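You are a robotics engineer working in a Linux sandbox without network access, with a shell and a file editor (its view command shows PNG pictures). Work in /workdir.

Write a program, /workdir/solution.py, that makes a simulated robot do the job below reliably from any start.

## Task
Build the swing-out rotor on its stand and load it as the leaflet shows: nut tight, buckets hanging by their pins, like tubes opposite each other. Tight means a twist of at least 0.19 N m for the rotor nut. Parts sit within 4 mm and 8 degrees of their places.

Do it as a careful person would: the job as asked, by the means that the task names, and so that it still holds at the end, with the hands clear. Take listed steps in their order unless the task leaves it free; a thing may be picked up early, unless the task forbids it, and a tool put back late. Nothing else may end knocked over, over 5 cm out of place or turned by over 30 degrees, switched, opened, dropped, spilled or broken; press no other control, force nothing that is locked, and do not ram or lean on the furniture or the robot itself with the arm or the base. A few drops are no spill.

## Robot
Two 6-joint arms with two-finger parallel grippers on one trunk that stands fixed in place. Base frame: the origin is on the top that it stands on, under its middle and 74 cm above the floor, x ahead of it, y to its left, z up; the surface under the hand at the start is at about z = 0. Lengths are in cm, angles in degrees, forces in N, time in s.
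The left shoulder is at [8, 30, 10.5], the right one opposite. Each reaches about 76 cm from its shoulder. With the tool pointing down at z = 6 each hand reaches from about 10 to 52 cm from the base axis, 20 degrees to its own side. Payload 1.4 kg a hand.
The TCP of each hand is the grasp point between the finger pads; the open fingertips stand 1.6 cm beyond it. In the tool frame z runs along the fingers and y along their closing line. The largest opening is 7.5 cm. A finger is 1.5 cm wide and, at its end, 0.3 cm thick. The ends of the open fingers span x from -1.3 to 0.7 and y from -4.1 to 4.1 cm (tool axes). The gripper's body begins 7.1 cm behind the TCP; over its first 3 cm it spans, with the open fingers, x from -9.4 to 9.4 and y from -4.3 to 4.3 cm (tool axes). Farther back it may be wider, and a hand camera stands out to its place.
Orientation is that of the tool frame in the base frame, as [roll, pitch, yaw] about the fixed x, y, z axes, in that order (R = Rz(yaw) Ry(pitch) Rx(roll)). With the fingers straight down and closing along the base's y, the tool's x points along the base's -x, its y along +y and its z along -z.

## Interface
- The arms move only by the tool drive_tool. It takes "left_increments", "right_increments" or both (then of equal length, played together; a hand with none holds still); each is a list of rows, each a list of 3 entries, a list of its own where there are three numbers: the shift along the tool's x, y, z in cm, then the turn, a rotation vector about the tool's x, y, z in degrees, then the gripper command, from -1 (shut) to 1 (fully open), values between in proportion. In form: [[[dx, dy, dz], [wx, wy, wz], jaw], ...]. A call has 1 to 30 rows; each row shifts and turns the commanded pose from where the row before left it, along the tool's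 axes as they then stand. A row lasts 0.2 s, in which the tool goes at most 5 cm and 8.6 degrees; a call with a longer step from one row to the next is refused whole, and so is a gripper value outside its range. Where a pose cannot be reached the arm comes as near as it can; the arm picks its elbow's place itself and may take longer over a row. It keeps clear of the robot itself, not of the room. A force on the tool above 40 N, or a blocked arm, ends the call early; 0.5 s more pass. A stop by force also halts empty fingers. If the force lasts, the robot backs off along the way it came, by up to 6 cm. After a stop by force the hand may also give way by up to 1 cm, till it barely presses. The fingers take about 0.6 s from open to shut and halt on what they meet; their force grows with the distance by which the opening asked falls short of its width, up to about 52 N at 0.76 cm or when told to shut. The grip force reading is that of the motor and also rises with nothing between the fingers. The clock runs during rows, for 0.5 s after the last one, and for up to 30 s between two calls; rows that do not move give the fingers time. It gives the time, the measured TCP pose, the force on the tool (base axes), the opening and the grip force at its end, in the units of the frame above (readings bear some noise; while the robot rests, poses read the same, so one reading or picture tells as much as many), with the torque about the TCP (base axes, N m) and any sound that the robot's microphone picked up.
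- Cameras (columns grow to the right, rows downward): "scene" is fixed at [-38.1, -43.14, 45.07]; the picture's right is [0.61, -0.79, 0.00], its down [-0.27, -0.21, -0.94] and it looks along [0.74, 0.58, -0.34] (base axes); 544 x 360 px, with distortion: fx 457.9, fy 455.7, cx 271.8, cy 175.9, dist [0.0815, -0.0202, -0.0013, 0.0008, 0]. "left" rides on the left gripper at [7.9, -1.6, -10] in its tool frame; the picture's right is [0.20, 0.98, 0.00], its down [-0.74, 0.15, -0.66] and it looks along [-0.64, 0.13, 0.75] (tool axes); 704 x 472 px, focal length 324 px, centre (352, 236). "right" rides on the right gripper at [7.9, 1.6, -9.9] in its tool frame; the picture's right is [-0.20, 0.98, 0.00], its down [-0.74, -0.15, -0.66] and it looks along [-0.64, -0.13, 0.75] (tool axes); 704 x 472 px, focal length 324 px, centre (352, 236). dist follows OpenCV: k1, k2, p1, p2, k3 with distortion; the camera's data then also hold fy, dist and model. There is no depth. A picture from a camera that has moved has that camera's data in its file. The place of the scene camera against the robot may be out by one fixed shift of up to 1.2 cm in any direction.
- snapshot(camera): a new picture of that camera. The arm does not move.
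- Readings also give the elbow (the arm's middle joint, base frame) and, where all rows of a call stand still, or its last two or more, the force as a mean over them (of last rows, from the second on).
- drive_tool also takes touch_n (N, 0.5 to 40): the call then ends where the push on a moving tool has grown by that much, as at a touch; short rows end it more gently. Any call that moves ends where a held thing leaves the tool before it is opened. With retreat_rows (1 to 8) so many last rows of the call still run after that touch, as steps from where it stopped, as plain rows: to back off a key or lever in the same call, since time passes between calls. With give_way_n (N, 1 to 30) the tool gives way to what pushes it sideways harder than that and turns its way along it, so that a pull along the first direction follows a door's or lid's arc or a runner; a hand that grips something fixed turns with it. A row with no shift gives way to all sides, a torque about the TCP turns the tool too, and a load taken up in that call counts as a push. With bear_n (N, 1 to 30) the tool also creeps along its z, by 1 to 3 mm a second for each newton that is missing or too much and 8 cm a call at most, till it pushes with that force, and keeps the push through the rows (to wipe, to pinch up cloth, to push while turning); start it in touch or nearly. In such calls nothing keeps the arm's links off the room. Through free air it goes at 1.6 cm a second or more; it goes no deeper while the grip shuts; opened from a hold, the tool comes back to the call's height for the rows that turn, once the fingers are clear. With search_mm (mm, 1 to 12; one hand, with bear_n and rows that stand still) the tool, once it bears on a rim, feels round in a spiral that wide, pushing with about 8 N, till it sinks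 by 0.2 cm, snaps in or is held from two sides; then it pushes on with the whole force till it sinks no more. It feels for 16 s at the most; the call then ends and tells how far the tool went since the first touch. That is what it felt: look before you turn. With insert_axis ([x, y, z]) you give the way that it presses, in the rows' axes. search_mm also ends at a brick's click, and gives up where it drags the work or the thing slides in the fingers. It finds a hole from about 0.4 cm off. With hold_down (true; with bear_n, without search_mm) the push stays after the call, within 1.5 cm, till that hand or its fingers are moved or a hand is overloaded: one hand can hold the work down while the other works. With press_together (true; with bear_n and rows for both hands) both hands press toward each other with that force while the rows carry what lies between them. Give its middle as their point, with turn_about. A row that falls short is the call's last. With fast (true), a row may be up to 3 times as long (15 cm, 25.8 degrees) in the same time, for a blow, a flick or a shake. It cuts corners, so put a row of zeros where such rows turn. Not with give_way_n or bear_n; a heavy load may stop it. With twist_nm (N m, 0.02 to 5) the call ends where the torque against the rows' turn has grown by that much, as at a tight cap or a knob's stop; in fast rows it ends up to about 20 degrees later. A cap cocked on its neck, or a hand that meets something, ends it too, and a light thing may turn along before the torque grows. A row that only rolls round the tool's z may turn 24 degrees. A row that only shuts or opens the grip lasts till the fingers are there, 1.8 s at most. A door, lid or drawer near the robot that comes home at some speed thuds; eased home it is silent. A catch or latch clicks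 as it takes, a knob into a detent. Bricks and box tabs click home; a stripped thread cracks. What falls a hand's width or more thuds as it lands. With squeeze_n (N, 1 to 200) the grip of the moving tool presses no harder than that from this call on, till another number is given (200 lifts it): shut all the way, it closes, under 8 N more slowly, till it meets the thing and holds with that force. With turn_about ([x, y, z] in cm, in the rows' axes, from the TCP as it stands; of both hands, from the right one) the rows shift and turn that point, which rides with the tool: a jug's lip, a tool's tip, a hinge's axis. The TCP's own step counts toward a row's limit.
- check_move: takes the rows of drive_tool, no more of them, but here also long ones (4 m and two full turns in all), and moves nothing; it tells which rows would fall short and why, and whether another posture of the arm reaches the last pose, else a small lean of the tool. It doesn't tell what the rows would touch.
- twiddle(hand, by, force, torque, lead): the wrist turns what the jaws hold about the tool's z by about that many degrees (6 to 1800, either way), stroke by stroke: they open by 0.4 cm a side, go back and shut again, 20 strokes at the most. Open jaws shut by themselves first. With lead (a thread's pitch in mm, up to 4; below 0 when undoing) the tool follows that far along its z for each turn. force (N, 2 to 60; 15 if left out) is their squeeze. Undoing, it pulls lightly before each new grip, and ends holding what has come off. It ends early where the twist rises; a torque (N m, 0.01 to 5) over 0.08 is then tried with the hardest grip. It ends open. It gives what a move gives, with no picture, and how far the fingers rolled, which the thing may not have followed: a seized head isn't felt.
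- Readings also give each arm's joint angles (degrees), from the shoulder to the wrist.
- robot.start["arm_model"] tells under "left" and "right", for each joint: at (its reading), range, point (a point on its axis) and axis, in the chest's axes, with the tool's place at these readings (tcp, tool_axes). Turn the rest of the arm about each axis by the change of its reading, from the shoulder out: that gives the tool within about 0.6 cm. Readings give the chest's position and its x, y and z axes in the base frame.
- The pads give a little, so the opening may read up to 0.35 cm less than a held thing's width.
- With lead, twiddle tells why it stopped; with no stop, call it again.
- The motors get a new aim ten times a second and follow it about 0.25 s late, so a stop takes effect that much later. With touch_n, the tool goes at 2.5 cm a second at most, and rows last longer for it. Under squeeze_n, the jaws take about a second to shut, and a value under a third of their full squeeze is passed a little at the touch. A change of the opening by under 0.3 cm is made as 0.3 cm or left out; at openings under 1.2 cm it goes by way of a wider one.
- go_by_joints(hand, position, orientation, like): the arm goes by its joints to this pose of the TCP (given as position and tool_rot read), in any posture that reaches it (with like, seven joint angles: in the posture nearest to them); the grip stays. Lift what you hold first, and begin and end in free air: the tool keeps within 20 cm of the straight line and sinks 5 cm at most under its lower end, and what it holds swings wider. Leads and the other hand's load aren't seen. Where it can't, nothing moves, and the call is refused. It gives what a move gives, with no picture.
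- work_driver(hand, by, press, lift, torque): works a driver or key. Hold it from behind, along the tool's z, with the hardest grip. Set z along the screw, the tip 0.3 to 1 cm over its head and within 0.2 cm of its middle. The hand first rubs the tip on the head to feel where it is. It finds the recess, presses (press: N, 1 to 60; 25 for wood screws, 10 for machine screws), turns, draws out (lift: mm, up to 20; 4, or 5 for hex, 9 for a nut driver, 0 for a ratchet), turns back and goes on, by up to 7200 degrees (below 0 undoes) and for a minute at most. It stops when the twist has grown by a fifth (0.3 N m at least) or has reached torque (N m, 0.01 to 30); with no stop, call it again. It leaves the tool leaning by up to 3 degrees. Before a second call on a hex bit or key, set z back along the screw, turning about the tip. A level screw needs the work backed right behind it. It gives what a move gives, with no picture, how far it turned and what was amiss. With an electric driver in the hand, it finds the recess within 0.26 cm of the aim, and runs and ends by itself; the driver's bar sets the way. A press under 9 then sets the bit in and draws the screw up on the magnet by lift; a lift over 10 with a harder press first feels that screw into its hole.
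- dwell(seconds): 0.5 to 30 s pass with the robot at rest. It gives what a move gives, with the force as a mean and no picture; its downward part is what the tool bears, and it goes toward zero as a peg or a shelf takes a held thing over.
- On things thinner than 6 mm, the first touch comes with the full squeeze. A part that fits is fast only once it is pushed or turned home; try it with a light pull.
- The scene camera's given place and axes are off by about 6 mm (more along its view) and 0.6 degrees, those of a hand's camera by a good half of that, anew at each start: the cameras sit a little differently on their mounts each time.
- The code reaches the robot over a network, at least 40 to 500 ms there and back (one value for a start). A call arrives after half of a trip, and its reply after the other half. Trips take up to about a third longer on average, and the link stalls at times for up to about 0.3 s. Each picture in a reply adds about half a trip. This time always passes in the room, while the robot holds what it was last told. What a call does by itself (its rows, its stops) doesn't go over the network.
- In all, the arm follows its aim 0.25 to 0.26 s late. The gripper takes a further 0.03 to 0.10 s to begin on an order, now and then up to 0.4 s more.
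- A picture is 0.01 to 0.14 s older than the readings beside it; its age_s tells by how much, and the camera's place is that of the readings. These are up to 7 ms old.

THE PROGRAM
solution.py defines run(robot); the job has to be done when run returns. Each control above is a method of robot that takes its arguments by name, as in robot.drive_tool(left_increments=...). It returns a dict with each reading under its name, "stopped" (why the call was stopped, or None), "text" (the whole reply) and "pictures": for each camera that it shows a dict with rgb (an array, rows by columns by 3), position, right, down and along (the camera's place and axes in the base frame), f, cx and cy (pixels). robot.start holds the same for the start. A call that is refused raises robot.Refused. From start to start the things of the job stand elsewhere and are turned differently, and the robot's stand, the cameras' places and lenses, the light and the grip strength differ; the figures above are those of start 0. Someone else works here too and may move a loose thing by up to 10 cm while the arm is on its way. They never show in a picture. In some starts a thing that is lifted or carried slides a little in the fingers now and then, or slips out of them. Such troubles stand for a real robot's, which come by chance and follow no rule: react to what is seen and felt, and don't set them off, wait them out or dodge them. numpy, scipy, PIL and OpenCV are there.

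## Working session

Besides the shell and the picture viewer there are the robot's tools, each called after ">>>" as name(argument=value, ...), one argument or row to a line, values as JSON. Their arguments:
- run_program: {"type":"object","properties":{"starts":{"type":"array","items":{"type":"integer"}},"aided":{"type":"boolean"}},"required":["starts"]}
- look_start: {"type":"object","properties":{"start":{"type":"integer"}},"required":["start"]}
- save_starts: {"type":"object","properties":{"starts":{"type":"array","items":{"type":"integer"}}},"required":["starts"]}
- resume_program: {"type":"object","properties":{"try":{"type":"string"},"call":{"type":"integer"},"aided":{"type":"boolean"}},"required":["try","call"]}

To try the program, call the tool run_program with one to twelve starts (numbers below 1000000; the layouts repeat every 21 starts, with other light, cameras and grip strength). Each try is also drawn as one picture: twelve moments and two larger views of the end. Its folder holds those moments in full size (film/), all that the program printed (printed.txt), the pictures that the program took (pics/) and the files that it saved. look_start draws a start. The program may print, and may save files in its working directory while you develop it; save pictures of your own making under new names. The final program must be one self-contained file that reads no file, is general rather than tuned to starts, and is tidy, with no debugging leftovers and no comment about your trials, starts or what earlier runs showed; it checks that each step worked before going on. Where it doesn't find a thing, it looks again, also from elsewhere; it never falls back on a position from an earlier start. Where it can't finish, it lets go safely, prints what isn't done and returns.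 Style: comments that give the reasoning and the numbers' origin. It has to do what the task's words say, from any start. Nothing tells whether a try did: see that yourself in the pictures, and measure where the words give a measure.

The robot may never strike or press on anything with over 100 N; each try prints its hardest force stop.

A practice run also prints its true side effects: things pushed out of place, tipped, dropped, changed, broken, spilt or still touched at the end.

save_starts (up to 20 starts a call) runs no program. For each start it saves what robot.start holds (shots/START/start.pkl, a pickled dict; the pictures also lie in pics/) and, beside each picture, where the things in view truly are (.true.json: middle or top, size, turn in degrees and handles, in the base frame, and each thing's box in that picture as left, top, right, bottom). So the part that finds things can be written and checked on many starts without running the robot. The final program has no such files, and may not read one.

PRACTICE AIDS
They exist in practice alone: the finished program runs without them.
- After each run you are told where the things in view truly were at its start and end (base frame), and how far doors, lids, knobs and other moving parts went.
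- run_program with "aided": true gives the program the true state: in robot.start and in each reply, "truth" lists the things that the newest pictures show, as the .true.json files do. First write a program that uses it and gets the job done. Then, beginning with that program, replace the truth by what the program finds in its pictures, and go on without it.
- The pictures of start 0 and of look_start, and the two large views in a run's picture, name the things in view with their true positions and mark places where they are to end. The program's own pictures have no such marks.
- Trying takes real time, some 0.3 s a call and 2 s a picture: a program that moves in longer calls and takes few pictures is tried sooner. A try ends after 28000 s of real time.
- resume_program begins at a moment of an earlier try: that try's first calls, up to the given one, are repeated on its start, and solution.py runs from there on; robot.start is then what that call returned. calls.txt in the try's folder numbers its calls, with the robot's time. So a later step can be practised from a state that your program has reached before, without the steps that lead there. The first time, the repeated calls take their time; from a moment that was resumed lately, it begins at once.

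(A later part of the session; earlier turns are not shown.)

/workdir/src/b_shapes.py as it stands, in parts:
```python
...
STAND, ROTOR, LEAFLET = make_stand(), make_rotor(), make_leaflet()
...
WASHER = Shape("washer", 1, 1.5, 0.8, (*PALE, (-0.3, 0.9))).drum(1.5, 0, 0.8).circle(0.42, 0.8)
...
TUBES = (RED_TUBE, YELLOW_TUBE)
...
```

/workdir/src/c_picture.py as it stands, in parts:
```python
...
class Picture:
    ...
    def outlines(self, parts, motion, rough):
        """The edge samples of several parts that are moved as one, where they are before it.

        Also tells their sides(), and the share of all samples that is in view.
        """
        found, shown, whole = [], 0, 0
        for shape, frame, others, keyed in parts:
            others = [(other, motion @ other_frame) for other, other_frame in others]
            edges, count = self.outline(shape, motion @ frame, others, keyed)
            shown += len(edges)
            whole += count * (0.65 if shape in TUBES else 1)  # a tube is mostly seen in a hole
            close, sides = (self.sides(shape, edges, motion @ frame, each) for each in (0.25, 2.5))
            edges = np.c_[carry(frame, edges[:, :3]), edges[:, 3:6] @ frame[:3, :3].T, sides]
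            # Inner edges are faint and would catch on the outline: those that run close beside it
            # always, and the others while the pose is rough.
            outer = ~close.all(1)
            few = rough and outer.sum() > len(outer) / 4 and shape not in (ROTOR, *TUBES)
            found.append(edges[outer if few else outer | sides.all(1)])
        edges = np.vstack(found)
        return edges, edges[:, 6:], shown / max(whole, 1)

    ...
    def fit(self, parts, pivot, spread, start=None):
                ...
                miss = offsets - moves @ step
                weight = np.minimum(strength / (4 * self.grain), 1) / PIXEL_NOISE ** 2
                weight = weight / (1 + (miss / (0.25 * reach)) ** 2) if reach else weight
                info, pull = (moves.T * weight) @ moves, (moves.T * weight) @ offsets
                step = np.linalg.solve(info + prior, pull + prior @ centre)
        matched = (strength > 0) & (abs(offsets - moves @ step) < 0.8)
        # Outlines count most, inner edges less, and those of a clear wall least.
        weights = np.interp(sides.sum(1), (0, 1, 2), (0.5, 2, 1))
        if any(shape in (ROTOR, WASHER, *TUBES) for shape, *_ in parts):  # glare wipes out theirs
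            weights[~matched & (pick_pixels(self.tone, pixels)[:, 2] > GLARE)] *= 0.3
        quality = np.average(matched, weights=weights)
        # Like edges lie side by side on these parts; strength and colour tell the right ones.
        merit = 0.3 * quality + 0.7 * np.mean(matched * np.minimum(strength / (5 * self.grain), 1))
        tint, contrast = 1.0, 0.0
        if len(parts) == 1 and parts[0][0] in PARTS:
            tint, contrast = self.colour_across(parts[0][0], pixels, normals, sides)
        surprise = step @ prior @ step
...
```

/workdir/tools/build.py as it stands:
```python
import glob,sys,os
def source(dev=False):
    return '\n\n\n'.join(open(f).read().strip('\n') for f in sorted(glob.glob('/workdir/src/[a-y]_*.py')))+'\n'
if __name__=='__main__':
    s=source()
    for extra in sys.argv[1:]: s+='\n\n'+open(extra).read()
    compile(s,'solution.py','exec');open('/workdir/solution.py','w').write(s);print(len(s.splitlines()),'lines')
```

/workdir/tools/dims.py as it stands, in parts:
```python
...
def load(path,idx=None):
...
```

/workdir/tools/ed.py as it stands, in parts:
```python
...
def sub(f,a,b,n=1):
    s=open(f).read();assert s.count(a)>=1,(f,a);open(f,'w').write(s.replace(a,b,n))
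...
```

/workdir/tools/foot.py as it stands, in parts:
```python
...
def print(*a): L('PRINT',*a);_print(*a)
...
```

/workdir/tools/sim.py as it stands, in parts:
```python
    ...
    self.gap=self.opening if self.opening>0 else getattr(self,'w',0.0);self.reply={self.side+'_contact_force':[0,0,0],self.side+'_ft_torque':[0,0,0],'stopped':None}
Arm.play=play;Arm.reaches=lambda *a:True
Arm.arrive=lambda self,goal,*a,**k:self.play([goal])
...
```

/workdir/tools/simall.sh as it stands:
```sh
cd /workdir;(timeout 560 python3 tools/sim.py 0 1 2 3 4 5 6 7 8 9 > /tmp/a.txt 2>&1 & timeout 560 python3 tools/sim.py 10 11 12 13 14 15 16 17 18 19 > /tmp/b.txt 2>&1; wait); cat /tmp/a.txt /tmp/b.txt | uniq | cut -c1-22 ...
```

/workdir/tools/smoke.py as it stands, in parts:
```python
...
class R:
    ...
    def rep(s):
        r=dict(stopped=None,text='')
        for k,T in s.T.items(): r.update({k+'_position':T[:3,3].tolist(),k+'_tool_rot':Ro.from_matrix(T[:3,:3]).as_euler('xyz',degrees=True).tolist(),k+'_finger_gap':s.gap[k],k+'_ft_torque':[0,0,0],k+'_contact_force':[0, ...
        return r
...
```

```bash
cd /workdir && sed -n 420,800p src/j_job.py
```

```text
            self.line_up(arm, seat, 0.7)
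            arm.sink(self.height_over(arm, seat) + 0.2)
            return seat
        for _ in range(3):
            if seat.entry > seat.mouth + 1:
                self.line_up(arm, seat._replace(within=0.12), seat.entry + 0.3)
            self.line_up(arm, seat, seat.mouth + 0.2 + seat.within)
            if self.push_home(arm, seat):
                return seat
            arm.rise(max(seat.mouth + 0.5 - self.height_over(arm, seat), 0.3))
            self.sight(arm, seat)
        raise Trouble(f"the {arm.load.shape.name} does not go into its place")

    def note_released(self, arm, seat):
        thing, arm.load = arm.load, None
        thing.seat, thing.merit, thing.strayed = seat if seat.parent else None, 1.0, False
        self.world.put(thing, seat.parent, seat.local, play_of(thing.shape) if seat.parent
                       else resting(thing.shape, seat.local, 0.4))

    def let_go(self, arm, seat):
        """Opens, draws back, and looks how the part sits."""
        thing = arm.load
        arm.set_opening(arm.gap + 1.1)
        self.note_released(arm, seat)
        if lies(seat.local):  # it settles and may roll, so it is found anew
            self.lose(thing)
        arm.rise(clearance(thing.shape, thing.frame))
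        if self.look(arm, thing, *seat.chain)[0]:
            thing.checked = self.sits(thing)

    @staticmethod
    def sits(thing, within=0.3, tilt=5.0):
        """Whether a part is in its seat; unless told so, by a stricter measure than the task's."""
        if not thing.seat:
            return False
        landmark = thing.shape.landmark
        off = carry(thing.local, landmark) - carry(thing.seat.local, landmark)
        straight = thing.seat.deep or tilt_of(thing.local) < tilt
        return straight and max(norm(off[:2]), off[2]) < within

    def ways_down(self, arm):
        """Spots in easy reach where the held part can stand or lie, ready for a new grip."""
        shape, base = arm.load.shape, arm.foot

        def some(radius):
            spots = self.free_spots(arm.load, radius)
            cost = abs(norm(spots - base) - 32) + 0.2 * norm(spots - self.world.of(STAND)[0].place)
            return spots[np.argsort(cost + 12 * self.planner.random.random(len(spots)))[:25]]

        def promising(spot):
            laid = Thing(shape, spot.frame, None)
            return any(self.plan(laid, seat)[0] > REGRIP / 2 for seat in self.seats_for(shape)[:1])

        standing, lying = [spot_at(upright(spot)) for spot in some(shape.radius)], []
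        # It is laid down as flat as the hand can tip it.
        most = abs(LYING_PITCHES[0])
        pitch = np.clip(wrap(slant_of(arm.load.local) + 90, 180), -most, most)
        turns = hand_axes(YAWS, pitch) @ arm.load.local[:3, :3]
        middle = (shape.radius + abs(turns[0, 2, 2]) * shape.height / 2) * EZ
        for spot in some(shape.height / 2 - 1.5) if shape.fallen else ():
            # The wrist tips back far enough for the next grip only if the part lies across the arm.
            across = abs(heading(bearing_of(turns[:, :, 2])) @ unit(spot - base) - 0.2) < 0.09
            lying += map(spot_at, pose(spot + middle, turns[across]) @ pose(-shape.middle))
        yield from () if shape in TUBES else standing
        yield from (spot for spot in lying if self.turned(arm, spot) and promising(spot))
        yield from standing + lying

    def place(self, arm):
        """Puts the held part into the first of its targets that this grip allows, or down."""
        targets = (self.targets.pop(0) for _ in range(len(self.targets)))
        for target in itertools.chain(targets, self.ways_down(arm)):
            seat = self.turned(arm, target)
            if seat:
                return self.let_go(arm, self.insert(arm, seat))
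        raise Trouble(f"there is no place to put the {arm.load.shape.name}")

    def transfer(self, thing, seat):
        """Brings a part to a seat, or a step nearer to it. Tells if there is a way to do so."""
        merit, arm, grip, target = self.plan(thing, seat)
        if not np.isfinite(merit):
            return False
        tool = grips_on(thing.shape, thing.frame)[grip]
        if not thing.parent and not lies(thing.frame):
            thing.homes = [home_of(thing)]
        # If the target will not do, another seat may; else the part is put back and taken anew.
        self.targets = [target, target, *self.seats_for(thing.shape), *thing.homes]
        try:
            if self.pick(arm, thing, grip):
                self.place(arm)
        except Trouble:
            thing.failed.append((arm, tool))
            self.inspected &= thing.shape is not ROTOR  # the shaft's turn may be mistaken
            raise
        return True

    def pushes(self, thing):
        """Pushes that bring a part nearer to the open table: by how much, from where, which way."""
        shape, along = thing.shape, np.linspace(-1, 1, 7)
        body = carry(thing.frame, np.outer(1 + along, shape.middle)) * (1, 1, 0)
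        across = np.cross(thing.frame[:3, 2], EZ)
        goals = self.free_spots(thing, 9.0)
        goals = goals[np.any([abs(norm(goals - arm.foot) - 33) < 12 for arm in self.arms], 0)]
        # They are short, as the part soon veers off the fingertips.
        for way, k, length in itertools.product(ring(1, 0, 18), (1, 3, 5), (2.5, 5)):
            # A rod that is pushed near one end turns about a point beyond its middle.
            swing = (1 + 3 * along[k] * along) / (1 + 3 * along[k] ** 2) - 1
            moves = way + np.outer(swing, across) * (across @ way)
            track = body + np.multiply.outer(np.linspace(0, length, 4), moves)
            room = self.room_at(track, thing).min(1)
            before, after = norm(goals - track[[0, -1], :, None]).min((1, 2), initial=99)
            if before - after > 0.4 and room.min() > min(room[0], shape.radius + 0.5) - 0.2:
                behind = body[k] - np.outer(np.arange(0, 15, 0.5), way)
                clear = norm(behind[:, None] - body).min(1) > shape.radius + 1.3
                yield before - after, behind[clear.argmax()], (length + 1.0) * way

    def best_push(self, thing, lift):
        """The arm, first tool pose and shift of the best push, if one can be made."""
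        options, merit = [], self.planner.merit
        for gain, start, shift in sorted(self.pushes(thing), key=lambda push: -push[0]):
            # The fingertips go as low as they do for the nut.
            tools = grips_on(NUT, pose(start)).reshape(-1, 4, 4)
            for arm in self.arms:
                merits = merit(arm, tools, lift, 0.0, ())
                for later in pose([shift / 2, shift]):
                    fit = np.isfinite(merits)
                    if fit.any():
                        merits[fit] = np.minimum(merits[fit],
                                                 merit(arm, later @ tools[fit], 0, 0.0, [thing]))
                if np.isfinite(merits.max()):
                    options.append((gain + merits.max() / 2, arm, tools[merits.argmax()], shift))
            if len(options) >= 4:
                break
        return max(options, key=lambda option: option[0])[1:] if options else None

    def nudge(self, thing):
        """Pushes a part that no grip can reach, with the fingers shut. Tells if it could."""
        place, lift = thing.place, 2 * thing.shape.radius
        racked = thing.shape in TUBES and not lies(thing.frame)
        push = not racked and self.best_push(thing, lift)
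        if push:
            arm, tool, shift = push
            self.move(arm, raised(tool, lift), 0.0)
            if self.look(arm, thing)[0] is False or norm(thing.place - place) > 1:
                raise Trouble(f"the {thing.shape.name} is not where it was")
            arm.arrive(tool, tool[:3, 3], 0.2, tries=2)
            self.lose(thing)
            arm.follow(pose(np.outer([*np.linspace(0, 1, 24), 1, 0.5, 0], shift)) @ tool)
            arm.rise(lift)
        return bool(push)

    def fit_one(self, shapes):
        """Brings one part of these kinds to its seat, or a step nearer to it."""
        pairs = [(thing, seat) for shape in shapes for seat in self.seats_for(shape)
                 for thing in self.world.of(shape) if not thing.seat]
        pairs.sort(key=lambda pair: (round(self.nearness(pair[1]), 1),
                                     norm(pair[0].place - self.arms[0].foot)))
        if not pairs:
            raise Trouble(f"no {shapes[0].name} can be found")
        thing = pairs[0][0]
        if not any(self.transfer(*pair) for pair in pairs) and not self.nudge(thing):
            thing.failed.clear()
            if not self.inspect(thing, 1):  # the map may be mistaken, or the part may have rolled
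                self.lose(thing)
            raise Trouble(f"no {shapes[0].name} can be reached")

    def check(self, thing):
        """Finds out how a part sits that was let go over its seat, and sets it anew if need be."""
        if not self.inspect(thing, 2):  # it may have stayed at the mouth
            self.world.put(thing, thing.parent, raised(thing.seat.local, thing.seat.mouth), ASKEW)
            if not self.inspect(thing, 2):
                self.lose(thing)
                raise Trouble(f"the {thing.shape.name} is not in its place")
        thing.checked = self.sits(thing)
        if not thing.checked:
            self.transfer(thing, thing.seat)
            raise Trouble(f"the {thing.shape.name} did not sit right")

    def stroke_for(self, nut):
        """The arm, first yaw, pitch and sweep of the best clockwise stroke round the nut."""
        seat = nut.seat._replace(local=pose(NUT_LEVEL * EZ), entry=THREAD + 1)
        merits = np.array([self.merits(arm, nut, seat=seat) for arm in self.arms])
        worst = np.minimum.accumulate([np.roll(merits, k, 1) for k in range(19)])
        worst = worst + 1.2 * np.sqrt(np.arange(19))[:, None, None, None]
        steps, arm, yaw, pitch = np.unravel_index(worst.argmax(), worst.shape)
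        if steps < 3:
            raise Trouble("there is no room to turn the nut")
        return self.arms[arm], yaw, pitch, 10.0 * steps

    def nut_height(self, arm, nut):
        """Measures how far the nut still is from the washer."""
        self.world.loosen(nut, spread((0.01, 0.01, 0.07), 0.2))
        if not self.look(arm, nut, nut.parent)[0]:
            nut.checked = False
            raise Trouble("the nut is not seen on its stud")
        return nut.local[2, 3] - NUT_LEVEL

    def tighten(self):
        """Runs the nut down, stroke by stroke, until the hand has twice felt the twist asked."""
        nut, opening = self.world.of(NUT)[0], GRIPS[NUT].width + SLACK
        arm, yaw, pitch, sweep = self.stroke_for(nut)
        turns = np.linspace(0, -sweep, int(sweep / 7.5) + 1)

        def tools():
            first = grips_on(NUT, upright(nut.place, yaw_of(nut.parent.frame)))[yaw, pitch]
            return np.array([about(nut.place, turn * EZ) @ first for turn in turns])

        at = len(turns) // 2
        self.move(arm, raised(tools()[at], NUT.height + 1), opening)
        self.nut_height(arm, nut)
        # The fingers slip at about 0.015 N m for each newton of squeeze, which spares the thread.
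        squeeze, idle, felt = 30, [0.1], 0
        # The thread's pitch is 1.25 mm, so 6.5 turns lead down; twice as many are allowed.
        for _ in range(int(13 * 360 / sweep)):
            arm.follow(tools()[at::-1])
            height = self.nut_height(arm, nut)
            arm.arrive(tools()[0], nut.place, 0.15, tries=2)
            arm.shut(squeeze)
            aims = arm.aims_for(raised(tools(), -0.25 if height > THREAD - 0.15 else -0.08))
            # Fingers that slip for long climb off the nut, so near its seat it goes row by row.
            at, stride, twists = 0, 1 if height < 0.3 else 6, []
            while at < len(aims) - 1 and felt < 2 and sum(each > TWIST / 2 for each in twists) < 4:
                arm.run(aims[at + 1:at + stride + 1])
                at = min(at + stride, len(aims) - 1)
                twists.append(arm.twist - np.median(idle))
                felt += twists[-1] > TWIST
                if twists[-1] < TWIST / 2:
                    idle.append(arm.twist)
            arm.set_opening(opening)
            if felt == 2:
                arm.rise(NUT.height + 1)
                if self.nut_height(arm, nut) > 0.25:
                    raise Trouble("the nut jams before it is down")
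                nut.seat, self.tight = nut.seat._replace(local=pose(NUT_LEVEL * EZ)), True
                return
            squeeze += 8 * (max(twists) > TWIST / 2)
        raise Trouble("the nut does not get tight")

    def recover(self):
        """After a trouble: finds out what the hands still hold, and lifts them straight clear."""
        for arm in self.arms:
            if arm.parked:
                continue
            arm.reset_aim()
            arm.play([arm.aim] * 3)
            if arm.load and not arm.holds():
                self.dropped.add(arm.load.shape)
                seat = self.target
                if seat and seat.parent and norm(arm.load.place[:2] - seat.frame[:2, 3]) < 1:
                    self.note_released(arm, seat)  # it may well have dropped into its place
                else:
                    self.lose(arm.load)
                    arm.load = None
            if not arm.load and arm.opening == 0 and arm.gap > 0.4:
                arm.set_opening(arm.gap + 1.1)
            lifts = np.arange(0, 12, 0.5)
            tools = raised(arm.true(), lifts)
            room = self.planner.room(arm, tools, arm.gap, arm.load)
            merits = np.minimum(room, 1.2) + 0.3 * np.minimum(lifts, 3) * (room[0] < 3)
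            reached = np.cumprod(self.planner.leeway(arm, tools) > 1)
            arm.rise(lifts[np.argmax(np.where(reached, merits, -np.inf))])

    def lacking(self, shapes):
        """How many parts of these kinds are not in their seats."""
        return sum(shape.count - sum(bool(thing.seat) for thing in self.world.of(shape))
                   for shape in shapes)

    def open_step(self):
        """The kinds of part of the first step that is not done; None if all are."""
        return next((shapes for shapes in ORDER
                     if self.lacking(shapes) or (NUT in shapes and not self.tight)), None)

    def undone(self):
        if not self.world:
            return ["all"]
        steps = [f"{self.lacking([shape])} x {shape.name}" for shapes in ORDER for shape in shapes
                 if self.lacking([shape])]
        return steps + ["tightening the nut"] * (not self.tight) or ["the last check"]

    def advance(self):
        """Does the next thing that is due. Returns False once there is none."""
        holding = [arm for arm in self.arms if arm.load]
        unchecked = [thing for thing in self.world.things if thing.seat and not thing.checked]
        shapes = self.open_step()
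        if not self.search([STAND]):
            raise Trouble("the stand cannot be found")
        if holding:
            self.place(holding[0])
        elif unchecked:
            self.check(unchecked[0])
        elif not shapes:
            if self.reviewed:
                return False
            self.reviewed = True
            self.review()
        elif not self.world.of(STAND)[0].turn_known or not self.inspected:
            self.inspected = len(self.inspect(self.world.of(STAND)[0], 2)) > 0
            if not (self.inspected and self.world.of(STAND)[0].turn_known):
                raise Trouble("the stand's shaft is not seen")
        elif NUT in shapes and any(nut.seat for nut in self.world.of(NUT)):
            self.tighten()
        else:
            if self.fruitless < 4 and not self.search(shapes):
                self.fruitless += 1
            self.fit_one(shapes)
        return True

    def work(self):
        rounds, shaken = collections.Counter(), False
        while True:
            shapes = self.open_step() or TUBES
            rounds[shapes[0]] += 1
            if rounds[shapes[0]] > SPARE_ROUNDS + 3 * sum(shape.count for shape in shapes):
                raise Stuck("too much has gone wrong")
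            try:
                if shaken:
                    self.recover()
                shaken = False
                if not self.advance():
                    return
            except Trouble as trouble:
                print(trouble)
                shaken = True

    def review(self):
        """Looks over the loaded rotor from two sides. Only the tubes can still be set anew."""
        parts = [thing for thing in self.world.things if thing.seat]
        for thing in parts:  # they are measured afresh
            self.world.put(thing, thing.parent, thing.seat.local, play_of(thing.shape))
        sightings = self.inspect(self.world.of(STAND)[0], 2, parts)
        for thing, seen in zip(parts, zip(*sightings)):
            gone = thing.shape in TUBES and False in seen and not any(seen)
            if gone or not self.sits(thing, *TOLERANCE):
                print(f"a {thing.shape.name} does not look right")
                thing.checked = thing.shape not in TUBES

    def build(self):
        self.survey()
        self.search(PARTS)
        if not self.world.of(STAND):
            raise Stuck("the stand is not found")
        self.work()

    def leave(self):
        """Sets down what a hand still holds, and takes both hands clear."""
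        for arm in self.arms:
            self.targets = list(arm.load.homes) if arm.load else []
            for _ in range(3 * bool(arm.load)):
                with contextlib.suppress(Trouble):
                    self.recover()
                    if arm.load:
                        self.place(arm)
            if arm.load:  # all else has failed, so it is let go as low as there is room for
                lifts = np.arange(0, -20, -0.5)
                room = self.planner.room(arm, raised(arm.true(), lifts), arm.gap, arm.load)
                with contextlib.suppress(Trouble):
                    arm.sink(-lifts[np.argmax(room < 0.3)])
                arm.load, arm.opening = None, min(arm.gap + 1.1, OPEN)
        for arm in 2 * self.arms:
            with contextlib.suppress(Trouble):
                self.recover()
                self.park(arm)


def run(robot):
    job = Job(robot)
    try:
        job.build()
        print("The rotor is built and loaded.")
    except (Stuck, Trouble) as reason:
        print(f"Given up: {reason}. Not done: {', '.join(job.undone())}.")
    if job.world:
        job.leave()
```

```bash
cd /workdir && python3 - <<'E'
exec(open('/workdir/tools/ed.py').read())
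sub('c_picture.py' if False else '/workdir/src/c_picture.py','(ROTOR, WASHER, *TUBES)','(ROTOR, *TUBES)') if 'src' not in open('/workdir/tools/ed.py').read() else sub('c_picture.py','(ROTOR, WASHER, *TUBES)','(ROTOR, *TUBES)')
E
cat tools/ed.py; grep -n "ROTOR, \*TUBES" src/*.py; sed -i 's/^Arm.play=play;/Arm.play=play;Arm.reset_aim=lambda s:None;/' tools/sim.py; python3 tools/build.py && python3 tools/smoke.py 2>&1 | tail -5
```

```text
import os;os.chdir('/workdir/src')
def sub(f,a,b,n=1):
    s=open(f).read();assert s.count(a)>=1,(f,a);open(f,'w').write(s.replace(a,b,n))
def span(f,a,b,new):
    s=open(f).read();i=s.index(a);j=s.index(b,i) if b else len(s);open(f,'w').write(s[:i]+new+s[j:])
src/b_shapes.py:230:PARTS = (STAND, SLEEVE, BUCKET, ROTOR, *TUBES, NUT, COLLAR, WASHER)
src/c_picture.py:199:            few = rough and outer.sum() > len(outer) / 4 and shape not in (ROTOR, *TUBES)
src/c_picture.py:251:        if any(shape in (ROTOR, *TUBES) for shape, *_ in parts):  # glare wipes out theirs
2631 lines
    ^^^^^^^^^^^^^^^^^^^^^^^^^^^^^
  File "/workdir/solution.py", line 1265, in <genexpr>
    position, orientation, joints = (self.reply[f"{self.side}_{name}"]
                                     ~~~~~~~~~~^^^^^^^^^^^^^^^^^^^^^^^
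KeyError: 'left_joint angles'
```

```bash
cd /workdir && grep -n "take_in" src/[a-j]_*.py; python3 - <<'E'
import pickle
st,log=pickle.load(open('/workdir/runs/029_start49/log.pkl','rb'))
print([k for k in log[0]])
print([k for k in st])
E
sed -i "s/k+'_contact_force':\[0,0,0\]})/k+'_contact_force':[0,0,0],k+'_joint angles':[0]*7})/" tools/smoke.py; python3 tools/smoke.py 2>&1 | tail -5
```

```text
src/g_arm.py:17:        self.take_in(robot.start)
src/g_arm.py:21:    def take_in(self, reply):
src/g_arm.py:32:            self.take_in(self.robot.go_by_joints(hand=self.side, position=position,
src/g_arm.py:51:                self.take_in(self.robot.drive_tool(**self.rows(part), squeeze_n=self.squeeze))
['stopped', 'text', 'taken', 'pictures', 'cam', 'gap']
['stopped', 'text', 'time_s', 'left_position', 'left_tool_rot', 'left_contact_force', 'left_ft_torque', 'left_finger_gap', 'left_grip_force', 'left_joint angles', 'left_elbow', 'right_position', 'right_tool_rot', 'right_contact_force', 'right_ft_torque', 'right_finger_gap', 'right_grip_force', 'right_joint angles', 'right_elbow', 'chest position', 'chest axes', 'pictures', 'arm_model']
the left arm fell short
the left arm fell short
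the left arm fell short
Given up: too much has gone wrong. Not done: 1 x collar, 1 x rotor, 1 x washer, 1 x nut, 4 x bucket, 4 x sleeve, 2 x red tube, 2 x yellow tube, tightening the nut.
```

```bash
cd /workdir && bash tools/simall.sh
```

```text
0 [35. 19.] [] cL6 rL6 wL-12* wL6 nL6 Tl12/140 bL18 bL12 bL12 bL12 sL18 sL18 sL18 sR0* sL18 yL42 rR48 rL54 yL48 6s
1 [28.  6.] [] cL6 rL6 wR18 nL18 Tl12/130 bL18 bL12 bL12 bL12 sL18 sR18 sL24 sR24(b44) yR30(b37) rR30 rR42(b43) yR30(b39) 5s
2 [33. 16.] [] cL6 rL6 wL12 nL6 Tl6/110 bL18 bL12 bL12 bL12 sL18 sL18 sL18 sR42 yL30 rL30 rL42 yL30 6s
3 [31. 18.] [] cL36 rL6 wL6 nL6 Tl6/130 bL12 bL12 bL12 bL18 sL18 sL18 sL18 sL18 yL30 rR42(b42) rL54 yL42 6s
4 [33.  8.] [] cR24 rL12 wL6 nR24 Tl12/120 bL18 bL18 bL12 bL30 sL24 sL18 sL36 sR24(b40) yL42 rR30(b43) rR48 yR30(b35) 6s
5 [33. 14.] [] cL6 rL6 wR36 nL30 Tl12/130 bL12 bL12 bL12 bL24 sL18 sL18 sL24 sL42 yR42 rR54(b41) yR54(b42) rR42 5s
6 [33. 18.] [] cL6 rL6 wL6 nL6 Tl6/120 bL12 bL12 bL12 bL24 sL18 sL18 sR36(b43) sR36* sL18 yL30 rL48 rR42(b41) yL42 6s
7 [33. 14.] [] cL6 rL6 wL24 nL12 Tl12/130 bL18 bL12 bL12 bL12 sL18 sL18 sL18 sL18 yL36 rR36(b40) rL54 yL42 5s
8 [39. 22.] [] cL12 rL12 wL42 nL36 Tl12/120 bL18 bL36 bL42 bL54* bL12 sL24 sL18 sL18 sL18 yL30 rL30 rL30 yL24 5s
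9 [40. 18.] [] cL12 rL12 wL12 nL12 Tl12/110 bL18 bL18 bL18 bL12 sL24 sL24 sR0* sL18 sR42(b38) yL30(b44) rL30 rL36 yL30 6s
10 [30.  2.] [] cR12 rL12 wL12 nR12 Tl12/110 bL24 bL18 bL18 bL18 sR24 sR18 sR30(b41) sR24 yR30 rR24 rR42 yR30 5s
11 [38. 15.] [] cL6 rL12 wL6 nL12 Tl12/110 bL36 bL36 bL60* bL18 bL60* bL12 sL24 sL36 sL18 sL24 yL36 rL36 rL36 yL36 5s
12 [27. 16.] [] cR30 rL6 wL0 nL24 Tl6/130 bL12 bL12 bL12 bL12 sL18 sL18 sL18 sR42 yL36 rR36 rL60 yL42 6s
13 [37. 11.] [] cL12 rL12 wL30 nL12 Tl12/100 bL18 bL18 bL12 bL24 sL24 sL24 sR0* sL18 sR36 yL30 rR42 rL54 yR42 7s
14 [28. 28.] [] cL12 rL6 wL0 nL12 Tl6/110 bL12 bL12 bL18 bL36 sL18 sL18 sL18 sR12* sL24 yL24 rL30 rL42 yL30 6s
15 [40. 15.] [] cL12 rL12 wL12 nL12 Tl12/90 bL24 bL18 bL18 bL18 sL24(b40) sL24 sL18 sL18 yL36 rL48 rR48 yL42 5s
16 [37. 15.] [] cL6 rL12 wL6 nL6 Tl12/120 bL18 bL18 bL18 bL30 sL24 sL24 sL36 sR42 yL30 rL48 rL54 yL42 5s
17 [34. 14.] [] cL6 rL6 wL18 nL6 Tl12/130 bL12 bL12 bL12 bL12 sL18 sL24 sL30 sR36 yL30 rL30 yL24 rL36 5s
18 [30. 21.] [] cL6 rL6 wL0 nL12 Tl6/130 bL12 bL12 bL18 bL24 sL18 sL18 sL18 sL18 yL30 rL48 rL54 yL36 6s
19 [30. 16.] [] cL6 rL6 wL6 nL6 Tl6/130 bL12 bL12 bL18 bL12 sL18 sL18 sR30(b43) sR12* sL18 yL24 rL36 rR36(b40) yL30 6s
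```

```bash
cd /workdir && python3 tools/build.py && cp solution.py old/solution_v3.py && rm -rf old/src_v3 && cp -r src old/src_v3 && grep -n "dev\.\|pickle\|open(" solution.py
```

```text
2631 lines
```

>>> run_program(
  starts=[300,301,302,303,304,305,306,307,308,309],
)

```text
start 300: the program ran to its end; ended at 1765 s after 848 calls; force stops 0; side effects: none; picture: runs/049_start300/film.png
truly, at the start (base frame, cm): rotor stand middle [33.0, 17.5, 6.3], turned 26.0 degrees; rotor middle [25.8, 40.8, 1.3], turned -84.0 degrees; thick washer middle [45.4, 13.6, 0.4], turned -8.0 degrees; swing bucket middle [20.6, 55.3, 4.0], turned -115.0 degrees; tube sleeve middle [57.0, -13.8, 4.3], turned 169.0 degrees; yellow tube middle [37.6, -4.8, 6.6], turned -69.0 degrees; swing bucket middle [32.2, 57.2, 4.0], turned 52.0 degrees; tube sleeve middle [29.9, -24.0, 4.3], turned 17.0 degrees; red tube middle [42.4, -17.1, 6.6], turned -69.0 degrees; swing bucket middle [51.9, 49.0, 4.0], turned 19.0 degrees; tube sleeve middle [8.4, 11.2, 4.3], turned 24.0 degrees; yellow tube middle [39.2, -8.9, 6.6], turned -69.0 degrees; swing bucket middle [44.2, 34.8, 4.0], turned 80.0 degrees; tube sleeve middle [16.9, 2.0, 4.3], turned -16.0 degrees; red tube middle [40.8, -13.0, 6.6], turned -69.0 degrees; rotor nut middle [27.5, -4.7, 0.9], turned 70.0 degrees
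truly, at the end (base frame, cm): rotor stand middle [33.0, 17.5, 6.3], turned 25.0 degrees; rotor middle [33.0, 17.5, 9.1], turned -158.0 degrees; thick washer middle [33.0, 17.5, 10.8], turned 65.0 degrees; swing bucket middle [35.4, 11.5, 6.7], turned 112.0 degrees; tube sleeve middle [30.7, 23.4, 7.8], turned -122.0 degrees; yellow tube middle [35.3, 11.5, 10.1], turned -47.0 degrees; swing bucket middle [38.9, 19.9, 6.7], turned 22.0 degrees; tube sleeve middle [26.9, 15.1, 7.8], turned 79.0 degrees; red tube middle [26.9, 15.0, 10.1], turned -19.0 degrees; swing bucket middle [30.7, 23.4, 6.7], turned 112.0 degrees; tube sleeve middle [35.3, 11.5, 7.8], turned 53.0 degrees; yellow tube middle [30.7, 23.4, 10.1], turned -43.0 degrees; swing bucket middle [27.0, 15.1, 6.7], turned 22.0 degrees; tube sleeve middle [38.9, 19.9, 7.8], turned 36.0 degrees; red tube middle [38.9, 19.8, 10.1], turned -8.0 degrees; rotor nut middle [33.0, 17.5, 12.1], turned 95.0 degrees
the bucket has slipped out of the fingers
The rotor is built and loaded.

start 301: the program ran to its end; ended at 1662 s after 811 calls; force stops 0; side effects: none; picture: runs/049_start301/film.png
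truly, at the start (base frame, cm): rotor stand middle [33.2, 14.5, 6.3], turned 75.0 degrees; rotor middle [26.9, 33.6, 1.3], turned -103.0 degrees; thick washer middle [24.3, -21.2, 0.4], turned -160.0 degrees; swing bucket middle [26.9, 47.8, 4.0], turned 127.0 degrees; tube sleeve middle [29.4, 2.8, 4.3], turned -85.0 degrees; yellow tube middle [40.4, -6.8, 6.6], turned -99.0 degrees; swing bucket middle [35.9, 54.5, 4.0], turned -42.0 degrees; tube sleeve middle [9.5, -8.9, 4.3], turned 8.0 degrees; red tube middle [38.3, -19.8, 6.6], turned -99.0 degrees; swing bucket middle [45.5, 39.8, 4.0], turned -114.0 degrees; tube sleeve middle [16.6, 7.0, 4.3], turned -50.0 degrees; yellow tube middle [39.7, -11.2, 6.6], turned -99.0 degrees; swing bucket middle [40.9, 27.5, 4.0], turned -10.0 degrees; tube sleeve middle [30.8, -4.3, 4.3], turned 141.0 degrees; red tube middle [39.0, -15.5, 6.6], turned -99.0 degrees; tube holder middle [39.4, -13.3, 3.5], turned -99.0 degrees
truly, at the end (base frame, cm): rotor stand middle [33.2, 14.6, 6.3], turned 75.0 degrees; rotor middle [33.2, 14.5, 9.1], turned -104.0 degrees; thick washer middle [33.2, 14.5, 10.8], turned -107.0 degrees; swing bucket middle [39.5, 13.1, 6.7], turned -14.0 degrees; tube sleeve middle [31.8, 8.3, 7.8], turned -42.0 degrees; yellow tube middle [39.4, 13.1, 10.1], turned -53.0 degrees; swing bucket middle [34.8, 20.7, 6.7], turned -104.0 degrees; tube sleeve middle [34.7, 20.7, 7.8], turned 77.0 degrees; red tube middle [34.7, 20.7, 10.1], turned -54.0 degrees; swing bucket middle [27.0, 16.0, 6.7], turned 166.0 degrees; tube sleeve middle [39.4, 13.1, 7.8], turned -18.0 degrees; yellow tube middle [27.0, 16.1, 10.1], turned -75.0 degrees; swing bucket middle [31.8, 8.3, 6.7], turned -104.0 degrees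; tube sleeve middle [27.0, 16.0, 7.8], turned 161.0 degrees; red tube middle [31.8, 8.3, 10.1], turned -98.0 degrees; rotor nut middle [33.2, 14.6, 12.1], turned 115.0 degrees
The rotor is built and loaded.

start 302: the program ran to its end; ended at 1828 s after 931 calls; force stops 0; side effects: none; picture: runs/049_start302/film.png
truly, at the start (base frame, cm): rotor stand middle [39.4, 22.1, 6.3], turned -140.0 degrees; collar middle [22.1, 15.6, 0.6], turned 163.0 degrees; rotor middle [46.8, 39.1, 1.3], turned -145.0 degrees; thick washer middle [42.2, -17.7, 0.4], turned -105.0 degrees; swing bucket middle [40.2, 62.9, 4.0], turned 57.0 degrees; tube sleeve middle [36.5, 5.9, 4.3], turned 54.0 degrees; yellow tube middle [32.2, -1.1, 6.6], turned -131.0 degrees; swing bucket middle [58.2, 54.8, 4.0], turned -131.0 degrees; tube sleeve middle [8.1, -8.5, 4.3], turned -101.0 degrees; red tube middle [23.7, -11.1, 6.6], turned -131.0 degrees; swing bucket middle [70.6, 30.2, 4.0], turned 143.0 degrees; tube sleeve middle [16.7, -1.4, 4.3], turned 23.0 degrees; yellow tube middle [29.4, -4.4, 6.6], turned -131.0 degrees; swing bucket middle [59.5, 21.8, 4.0], turned -64.0 degrees; tube sleeve middle [25.3, 7.9, 4.3], turned -70.0 degrees; red tube middle [26.5, -7.7, 6.6], turned -131.0 degrees
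truly, at the end (base frame, cm): rotor stand middle [39.4, 22.1, 6.3], turned -140.0 degrees; rotor middle [39.4, 22.1, 9.1], turned -139.0 degrees; thick washer middle [39.4, 22.1, 10.8], turned 14.0 degrees; swing bucket middle [43.6, 17.2, 6.7], turned -49.0 degrees; tube sleeve middle [35.3, 27.0, 7.8], turned 88.0 degrees; yellow tube middle [43.6, 17.2, 10.1], turned -57.0 degrees; swing bucket middle [34.7, 17.9, 6.7], turned -139.0 degrees; tube sleeve middle [34.7, 17.9, 7.8], turned -49.0 degrees; red tube middle [34.7, 17.9, 10.1], turned -72.0 degrees; swing bucket middle [35.4, 27.0, 6.7], turned 131.0 degrees; tube sleeve middle [44.4, 26.2, 7.8], turned 90.0 degrees; yellow tube middle [35.4, 27.0, 10.1], turned -84.0 degrees; swing bucket middle [44.4, 26.2, 6.7], turned 41.0 degrees; tube sleeve middle [43.6, 17.2, 7.8], turned -47.0 degrees; red tube middle [44.5, 26.2, 10.1], turned -90.0 degrees; rotor nut middle [39.4, 22.1, 12.1], turned -124.0 degrees
the left arm was stopped: out of reach
the arm does not get down to the nut
The rotor is built and loaded.

start 303: the program ran to its end; ended at 1990 s after 1043 calls; force stops 0; side effects: none; picture: runs/049_start303/film.png
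truly, at the start (base frame, cm): rotor stand middle [39.9, 17.5, 6.3], turned -77.0 degrees; collar middle [22.6, 19.7, 0.6], turned 104.0 degrees; rotor middle [30.5, 35.0, 1.3], turned -90.0 degrees; thick washer middle [29.3, 5.5, 0.4], turned -5.0 degrees; tube sleeve middle [10.4, 2.3, 4.3], turned 121.0 degrees; yellow tube middle [39.3, 4.0, 6.6], turned -96.0 degrees; swing bucket middle [25.2, 53.6, 4.0], turned -63.0 degrees; swing bucket middle [46.6, 43.1, 4.0], turned -81.0 degrees; tube sleeve middle [14.0, 12.6, 4.3], turned 169.0 degrees; yellow tube middle [38.8, -0.3, 6.6], turned -96.0 degrees; swing bucket middle [44.8, 31.3, 4.0], turned 2.0 degrees; tube sleeve middle [40.5, -20.3, 4.3], turned 80.0 degrees; red tube middle [38.4, -4.7, 6.6], turned -96.0 degrees; rotor nut middle [24.7, -10.6, 0.9], turned -55.0 degrees; leaflet middle [63.6, 13.4, 13.3], turned -93.0 degrees; tube holder middle [38.6, -2.5, 3.5], turned -96.0 degrees
truly, at the end (base frame, cm): rotor stand middle [39.9, 17.6, 6.3], turned -77.0 degrees; rotor middle [39.9, 17.6, 9.1], turned -80.0 degrees; thick washer middle [39.9, 17.6, 10.8], turned 48.0 degrees; swing bucket middle [46.2, 18.7, 6.7], turned 10.0 degrees; tube sleeve middle [41.0, 11.3, 7.8], turned 171.0 degrees; yellow tube middle [46.3, 18.8, 10.1], turned -42.0 degrees; swing bucket middle [41.1, 11.3, 6.7], turned -80.0 degrees; tube sleeve middle [38.8, 23.8, 7.8], turned 164.0 degrees; red tube middle [38.8, 23.8, 10.1], turned -59.0 degrees; swing bucket middle [33.7, 16.4, 6.7], turned -170.0 degrees; tube sleeve middle [46.2, 18.8, 7.8], turned -165.0 degrees; yellow tube middle [33.5, 16.5, 10.1], turned -79.0 degrees; swing bucket middle [38.8, 23.9, 6.7], turned -79.0 degrees; tube sleeve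 middle [33.6, 16.4, 7.8], turned 162.0 degrees; red tube middle [41.0, 11.4, 10.1], turned -74.0 degrees; rotor nut middle [39.9, 17.6, 12.1], turned -67.0 degrees
the left arm was stopped: stopped in row 9 (left hand): the held thing left the tool; the commanded pose is now the measured one
the left hand is held back
the left hand is held back
The rotor is built and loaded.

start 304: the program ran to its end; ended at 1631 s after 836 calls; force stops 0; side effects: none; picture: runs/049_start304/film.png
truly, at the start (base frame, cm): rotor stand middle [30.1, 2.3, 6.3], turned -35.0 degrees; collar middle [31.2, -21.5, 0.6], turned -89.0 degrees; rotor middle [29.4, 24.1, 1.3], turned 25.0 degrees; thick washer middle [17.0, -1.7, 0.4], turned 128.0 degrees; swing bucket middle [15.4, 45.0, 4.0], turned 152.0 degrees; tube sleeve middle [17.7, -30.4, 4.3], turned 36.0 degrees; yellow tube middle [49.5, -11.8, 6.6], turned -106.0 degrees; swing bucket middle [42.5, 44.8, 4.0], turned 100.0 degrees; tube sleeve middle [37.9, -11.0, 4.3], turned 137.0 degrees; red tube middle [45.8, -24.5, 6.6], turned -106.0 degrees; swing bucket middle [51.6, 32.3, 4.0], turned 46.0 degrees; tube sleeve middle [25.3, -35.5, 4.3], turned -177.0 degrees; yellow tube middle [48.3, -16.0, 6.6], turned -106.0 degrees; swing bucket middle [44.0, 15.8, 4.0], turned -6.0 degrees; tube sleeve middle [55.4, -37.4, 4.3], turned 142.0 degrees; red tube middle [47.1, -20.2, 6.6], turned -106.0 degrees
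truly, at the end (base frame, cm): rotor stand middle [30.1, 2.3, 6.3], turned -35.0 degrees; rotor middle [30.1, 2.3, 9.1], turned -36.0 degrees; thick washer middle [30.1, 2.3, 10.8], turned 158.0 degrees; swing bucket middle [35.3, -1.4, 6.7], turned -35.0 degrees; tube sleeve middle [26.4, -2.8, 7.8], turned 138.0 degrees; yellow tube middle [35.2, -1.5, 10.1], turned -90.0 degrees; swing bucket middle [26.4, -2.9, 6.7], turned 54.0 degrees; tube sleeve middle [35.3, -1.4, 7.8], turned 148.0 degrees; red tube middle [33.9, 7.5, 10.1], turned -96.0 degrees; swing bucket middle [25.0, 6.1, 6.7], turned -35.0 degrees; tube sleeve middle [33.9, 7.5, 7.8], turned -92.0 degrees; yellow tube middle [24.9, 6.0, 10.1], turned -58.0 degrees; swing bucket middle [33.9, 7.5, 6.7], turned 54.0 degrees; tube sleeve middle [24.9, 6.1, 7.8], turned -140.0 degrees; red tube middle [26.3, -2.8, 10.1], turned -100.0 degrees; rotor nut middle [30.1, 2.3, 12.1], turned 97.0 degrees
The rotor is built and loaded.

start 305: the program ran to its end; ended at 1775 s after 795 calls; force stops 0; side effects: none; picture: runs/049_start305/film.png
truly, at the start (base frame, cm): rotor stand middle [38.0, 14.9, 6.3], turned 122.0 degrees; collar middle [22.2, -5.4, 0.6], turned 22.0 degrees; rotor middle [49.9, 27.9, 1.3], turned -135.0 degrees; thick washer middle [13.9, -3.8, 0.4], turned -154.0 degrees; swing bucket middle [58.8, 42.5, 4.0], turned -80.0 degrees; tube sleeve middle [21.5, 28.9, 4.3], turned -93.0 degrees; yellow tube middle [40.7, -4.4, 6.6], turned -134.0 degrees; swing bucket middle [73.5, 36.6, 4.0], turned -17.0 degrees; tube sleeve middle [47.3, 8.3, 4.3], turned 44.0 degrees; red tube middle [31.6, -14.0, 6.6], turned -134.0 degrees; swing bucket middle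 [73.2, 25.4, 4.0], turned 24.0 degrees; tube sleeve middle [21.0, -17.1, 4.3], turned -149.0 degrees; yellow tube middle [37.7, -7.6, 6.6], turned -134.0 degrees; swing bucket middle [62.1, 20.9, 4.0], turned -113.0 degrees; tube sleeve middle [2.9, -14.5, 4.3], turned -5.0 degrees; red tube middle [34.7, -10.8, 6.6], turned -134.0 degrees
truly, at the end (base frame, cm): rotor stand middle [38.0, 14.9, 6.3], turned 122.0 degrees; rotor middle [38.0, 14.9, 9.1], turned -147.0 degrees; thick washer middle [38.0, 15.0, 10.8], turned -112.0 degrees; swing bucket middle [41.4, 9.6, 6.7], turned -57.0 degrees; tube sleeve middle [41.4, 9.6, 7.8], turned -166.0 degrees; yellow tube middle [41.3, 9.7, 10.1], turned -108.0 degrees; swing bucket middle [34.5, 20.3, 6.7], turned -57.0 degrees; tube sleeve middle [32.6, 11.4, 7.8], turned 31.0 degrees; red tube middle [32.5, 11.4, 10.1], turned -111.0 degrees; swing bucket middle [32.7, 11.4, 6.7], turned 33.0 degrees; tube sleeve middle [34.5, 20.4, 7.8], turned -97.0 degrees; yellow tube middle [34.4, 20.4, 10.1], turned -94.0 degrees; swing bucket middle [43.5, 18.3, 6.7], turned -147.0 degrees; tube sleeve middle [43.4, 18.3, 7.8], turned 92.0 degrees; red tube middle [43.3, 18.4, 10.1], turned -111.0 degrees; rotor nut middle [38.0, 14.9, 12.1], turned 11.0 degrees
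The rotor is built and loaded.

start 306: the program ran to its end; ended at 1652 s after 778 calls; force stops 0; side effects: none; picture: runs/049_start306/film.png
truly, at the start (base frame, cm): rotor stand middle [27.1, 16.4, 6.3], turned 153.0 degrees; collar middle [25.3, -26.1, 0.6], turned -79.0 degrees; rotor middle [23.6, 36.8, 1.3], turned -93.0 degrees; swing bucket middle [12.0, 58.4, 4.0], turned 147.0 degrees; yellow tube middle [33.9, -10.5, 6.6], turned -83.0 degrees; swing bucket middle [29.0, 49.5, 4.0], turned -71.0 degrees; tube sleeve middle [47.1, -24.4, 4.3], turned -103.0 degrees; red tube middle [35.5, -23.6, 6.6], turned -83.0 degrees; swing bucket middle [47.4, 41.0, 4.0], turned 81.0 degrees; tube sleeve middle [12.3, 4.5, 4.3], turned 14.0 degrees; yellow tube middle [34.4, -14.8, 6.6], turned -83.0 degrees; swing bucket middle [37.7, 31.4, 4.0], turned -37.0 degrees; tube sleeve middle [46.5, 4.8, 4.3], turned 107.0 degrees; red tube middle [35.0, -19.2, 6.6], turned -83.0 degrees; rotor nut middle [7.9, -13.7, 0.9], turned 0.0 degrees; tube holder middle [34.7, -17.0, 3.5], turned -83.0 degrees
truly, at the end (base frame, cm): rotor stand middle [27.1, 16.4, 6.3], turned 153.0 degrees; rotor middle [27.1, 16.4, 9.1], turned -119.0 degrees; thick washer middle [27.2, 16.4, 10.8], turned 153.0 degrees; swing bucket middle [32.7, 13.4, 6.7], turned -29.0 degrees; tube sleeve middle [24.0, 10.9, 7.8], turned -162.0 degrees; yellow tube middle [32.8, 13.5, 10.1], turned -60.0 degrees; swing bucket middle [24.0, 10.8, 6.7], turned -119.0 degrees; tube sleeve middle [21.6, 19.4, 7.8], turned -69.0 degrees; red tube middle [30.2, 22.1, 10.1], turned -41.0 degrees; swing bucket middle [21.5, 19.4, 6.7], turned -29.0 degrees; tube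 sleeve middle [32.7, 13.4, 7.8], turned 58.0 degrees; yellow tube middle [21.6, 19.3, 10.1], turned -45.0 degrees; swing bucket middle [30.3, 22.0, 6.7], turned 60.0 degrees; tube sleeve middle [30.2, 22.0, 7.8], turned 121.0 degrees; red tube middle [24.0, 10.8, 10.1], turned -92.0 degrees; rotor nut middle [27.1, 16.4, 12.1], turned 42.0 degrees
The rotor is built and loaded.

start 307: the program ran to its end; ended at 2165 s after 933 calls; force stops 0; side effects: none; picture: runs/049_start307/film.png
truly, at the start (base frame, cm): rotor stand middle [36.8, 11.1, 6.3], turned -173.0 degrees; collar middle [10.7, 18.0, 0.6], turned 28.0 degrees; rotor middle [24.9, 31.8, 1.3], turned -92.0 degrees; swing bucket middle [8.8, 49.9, 4.0], turned -64.0 degrees; tube sleeve middle [13.8, -14.2, 4.3], turned 133.0 degrees; yellow tube middle [39.8, -3.3, 6.6], turned -71.0 degrees; swing bucket middle [42.1, 60.1, 4.0], turned 137.0 degrees; tube sleeve middle [55.6, -18.9, 4.3], turned -68.0 degrees; red tube middle [44.2, -15.7, 6.6], turned -71.0 degrees; swing bucket middle [41.0, 43.7, 4.0], turned -100.0 degrees; tube sleeve middle [12.2, -1.8, 4.3], turned 99.0 degrees; yellow tube middle [41.2, -7.4, 6.6], turned -71.0 degrees; swing bucket middle [49.6, 27.0, 4.0], turned 7.0 degrees; tube sleeve middle [34.0, -24.5, 4.3], turned -38.0 degrees; red tube middle [42.7, -11.6, 6.6], turned -71.0 degrees; rotor nut middle [22.4, -1.4, 0.9], turned -26.0 degrees
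truly, at the end (base frame, cm): rotor stand middle [36.8, 11.1, 6.3], turned -173.0 degrees; rotor middle [36.8, 11.1, 9.1], turned -176.0 degrees; thick washer middle [36.7, 11.1, 10.8], turned -54.0 degrees; swing bucket middle [43.2, 11.7, 6.7], turned -176.0 degrees; tube sleeve middle [37.1, 4.7, 7.8], turned 167.0 degrees; yellow tube middle [43.2, 11.7, 10.0], turned -47.0 degrees; swing bucket middle [30.4, 10.7, 6.7], turned 4.0 degrees; tube sleeve middle [30.4, 10.7, 7.8], turned -30.0 degrees; red tube middle [36.4, 17.6, 10.1], turned -46.0 degrees; swing bucket middle [37.2, 4.7, 6.7], turned 94.0 degrees; tube sleeve middle [43.2, 11.7, 7.8], turned 148.0 degrees; yellow tube middle [30.4, 10.8, 10.1], turned -63.0 degrees; swing bucket middle [36.4, 17.5, 6.7], turned -85.0 degrees; tube sleeve middle [36.4, 17.5, 7.8], turned 72.0 degrees; red tube middle [37.1, 4.7, 10.1], turned -44.0 degrees; rotor nut middle [36.8, 11.1, 12.1], turned -13.0 degrees
The rotor is built and loaded.

start 308: the program ran to its end; ended at 1765 s after 913 calls; force stops 0; side effects: none; picture: runs/049_start308/film.png
truly, at the start (base frame, cm): rotor stand middle [28.2, 28.4, 6.3], turned 149.0 degrees; collar middle [33.3, 10.8, 0.6], turned 157.0 degrees; rotor middle [21.8, 47.4, 1.3], turned -179.0 degrees; thick washer middle [13.1, -4.8, 0.4], turned -169.0 degrees; swing bucket middle [12.7, 60.7, 4.0], turned 139.0 degrees; tube sleeve middle [46.9, -17.9, 4.3], turned 67.0 degrees; yellow tube middle [40.3, 4.6, 6.6], turned -91.0 degrees; swing bucket middle [36.0, 61.2, 4.0], turned 23.0 degrees; tube sleeve middle [27.1, 5.4, 4.3], turned 73.0 degrees; red tube middle [40.0, -8.6, 6.6], turned -91.0 degrees; swing bucket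 middle [51.1, 64.5, 4.0], turned 54.0 degrees; tube sleeve middle [42.6, 20.8, 4.3], turned 88.0 degrees; yellow tube middle [40.2, 0.2, 6.6], turned -91.0 degrees; swing bucket middle [43.3, 41.5, 4.0], turned -1.0 degrees; tube sleeve middle [19.0, 14.0, 4.3], turned 32.0 degrees; red tube middle [40.1, -4.2, 6.6], turned -91.0 degrees
truly, at the end (base frame, cm): rotor stand middle [28.2, 28.4, 6.3], turned 149.0 degrees; rotor middle [28.1, 28.4, 9.1], turned 150.0 degrees; thick washer middle [28.2, 28.4, 10.8], turned -102.0 degrees; swing bucket middle [33.8, 25.3, 6.7], turned -30.0 degrees; tube sleeve middle [22.7, 31.6, 7.8], turned -177.0 degrees; yellow tube middle [33.7, 25.2, 10.1], turned -36.0 degrees; swing bucket middle [25.0, 22.8, 6.7], turned -120.0 degrees; tube sleeve middle [31.2, 34.0, 7.8], turned 135.0 degrees; red tube middle [25.1, 22.8, 10.1], turned -57.0 degrees; tube sleeve middle [25.1, 22.8, 7.8], turned 79.0 degrees; yellow tube middle [22.7, 31.6, 10.1], turned -46.0 degrees; swing bucket middle [31.3, 34.0, 6.7], turned 60.0 degrees; tube sleeve middle [33.7, 25.2, 7.8], turned 72.0 degrees; red tube middle [31.2, 33.9, 10.1], turned -34.0 degrees; rotor nut middle [28.2, 28.4, 12.1], turned -142.0 degrees
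the bucket has slipped out of the fingers
the bucket did not sit right
The rotor is built and loaded.

start 309: the program ran to its end; ended at 1719 s after 839 calls; force stops 0; side effects: none; picture: runs/049_start309/film.png
truly, at the start (base frame, cm): rotor stand middle [40.2, 14.9, 6.3], turned -41.0 degrees; collar middle [7.7, 12.5, 0.6], turned -28.0 degrees; rotor middle [27.8, 39.2, 1.3], turned -99.0 degrees; thick washer middle [21.6, -1.4, 0.4], turned -33.0 degrees; swing bucket middle [11.8, 48.5, 4.0], turned -1.0 degrees; tube sleeve middle [21.8, -14.1, 4.3], turned -115.0 degrees; yellow tube middle [43.9, -3.6, 6.6], turned -92.0 degrees; swing bucket middle [37.8, 58.6, 4.0], turned -33.0 degrees; tube sleeve middle [20.6, 20.9, 4.3], turned -39.0 degrees; red tube middle [43.5, -16.8, 6.6], turned -92.0 degrees; swing bucket middle [46.9, 53.7, 4.0], turned 95.0 degrees; tube sleeve middle [26.9, 12.9, 4.3], turned 69.0 degrees; yellow tube middle [43.8, -8.0, 6.6], turned -92.0 degrees; swing bucket middle [48.6, 41.5, 4.0], turned 39.0 degrees; tube sleeve middle [26.3, 5.5, 4.3], turned -171.0 degrees; red tube middle [43.6, -12.4, 6.6], turned -92.0 degrees
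truly, at the end (base frame, cm): rotor stand middle [40.2, 15.0, 6.3], turned -41.0 degrees; rotor middle [40.2, 15.0, 9.1], turned -129.0 degrees; thick washer middle [40.2, 15.0, 10.8], turned 11.0 degrees; swing bucket middle [45.2, 11.0, 6.7], turned -39.0 degrees; tube sleeve middle [35.2, 19.0, 7.8], turned -73.0 degrees; yellow tube middle [45.1, 11.1, 10.1], turned -67.0 degrees; swing bucket middle [36.2, 10.0, 6.7], turned -129.0 degrees; tube sleeve middle [45.1, 11.1, 7.8], turned -64.0 degrees; red tube middle [36.2, 9.9, 10.1], turned -60.0 degrees; swing bucket middle [35.2, 19.0, 6.7], turned -39.0 degrees; tube sleeve middle [44.3, 20.0, 7.8], turned 100.0 degrees; yellow tube middle [35.2, 19.0, 10.1], turned -56.0 degrees; swing bucket middle [44.4, 19.9, 6.7], turned 51.0 degrees; tube sleeve middle [36.2, 9.9, 7.8], turned -147.0 degrees; red tube middle [44.3, 20.0, 10.1], turned -50.0 degrees; rotor nut middle [40.2, 15.0, 12.1], turned -38.0 degrees
the left arm was stopped: out of reach
the left arm was stopped: stopped in row 6 (left hand): the held thing left the tool; the commanded pose is now the measured one
The rotor is built and loaded.
```

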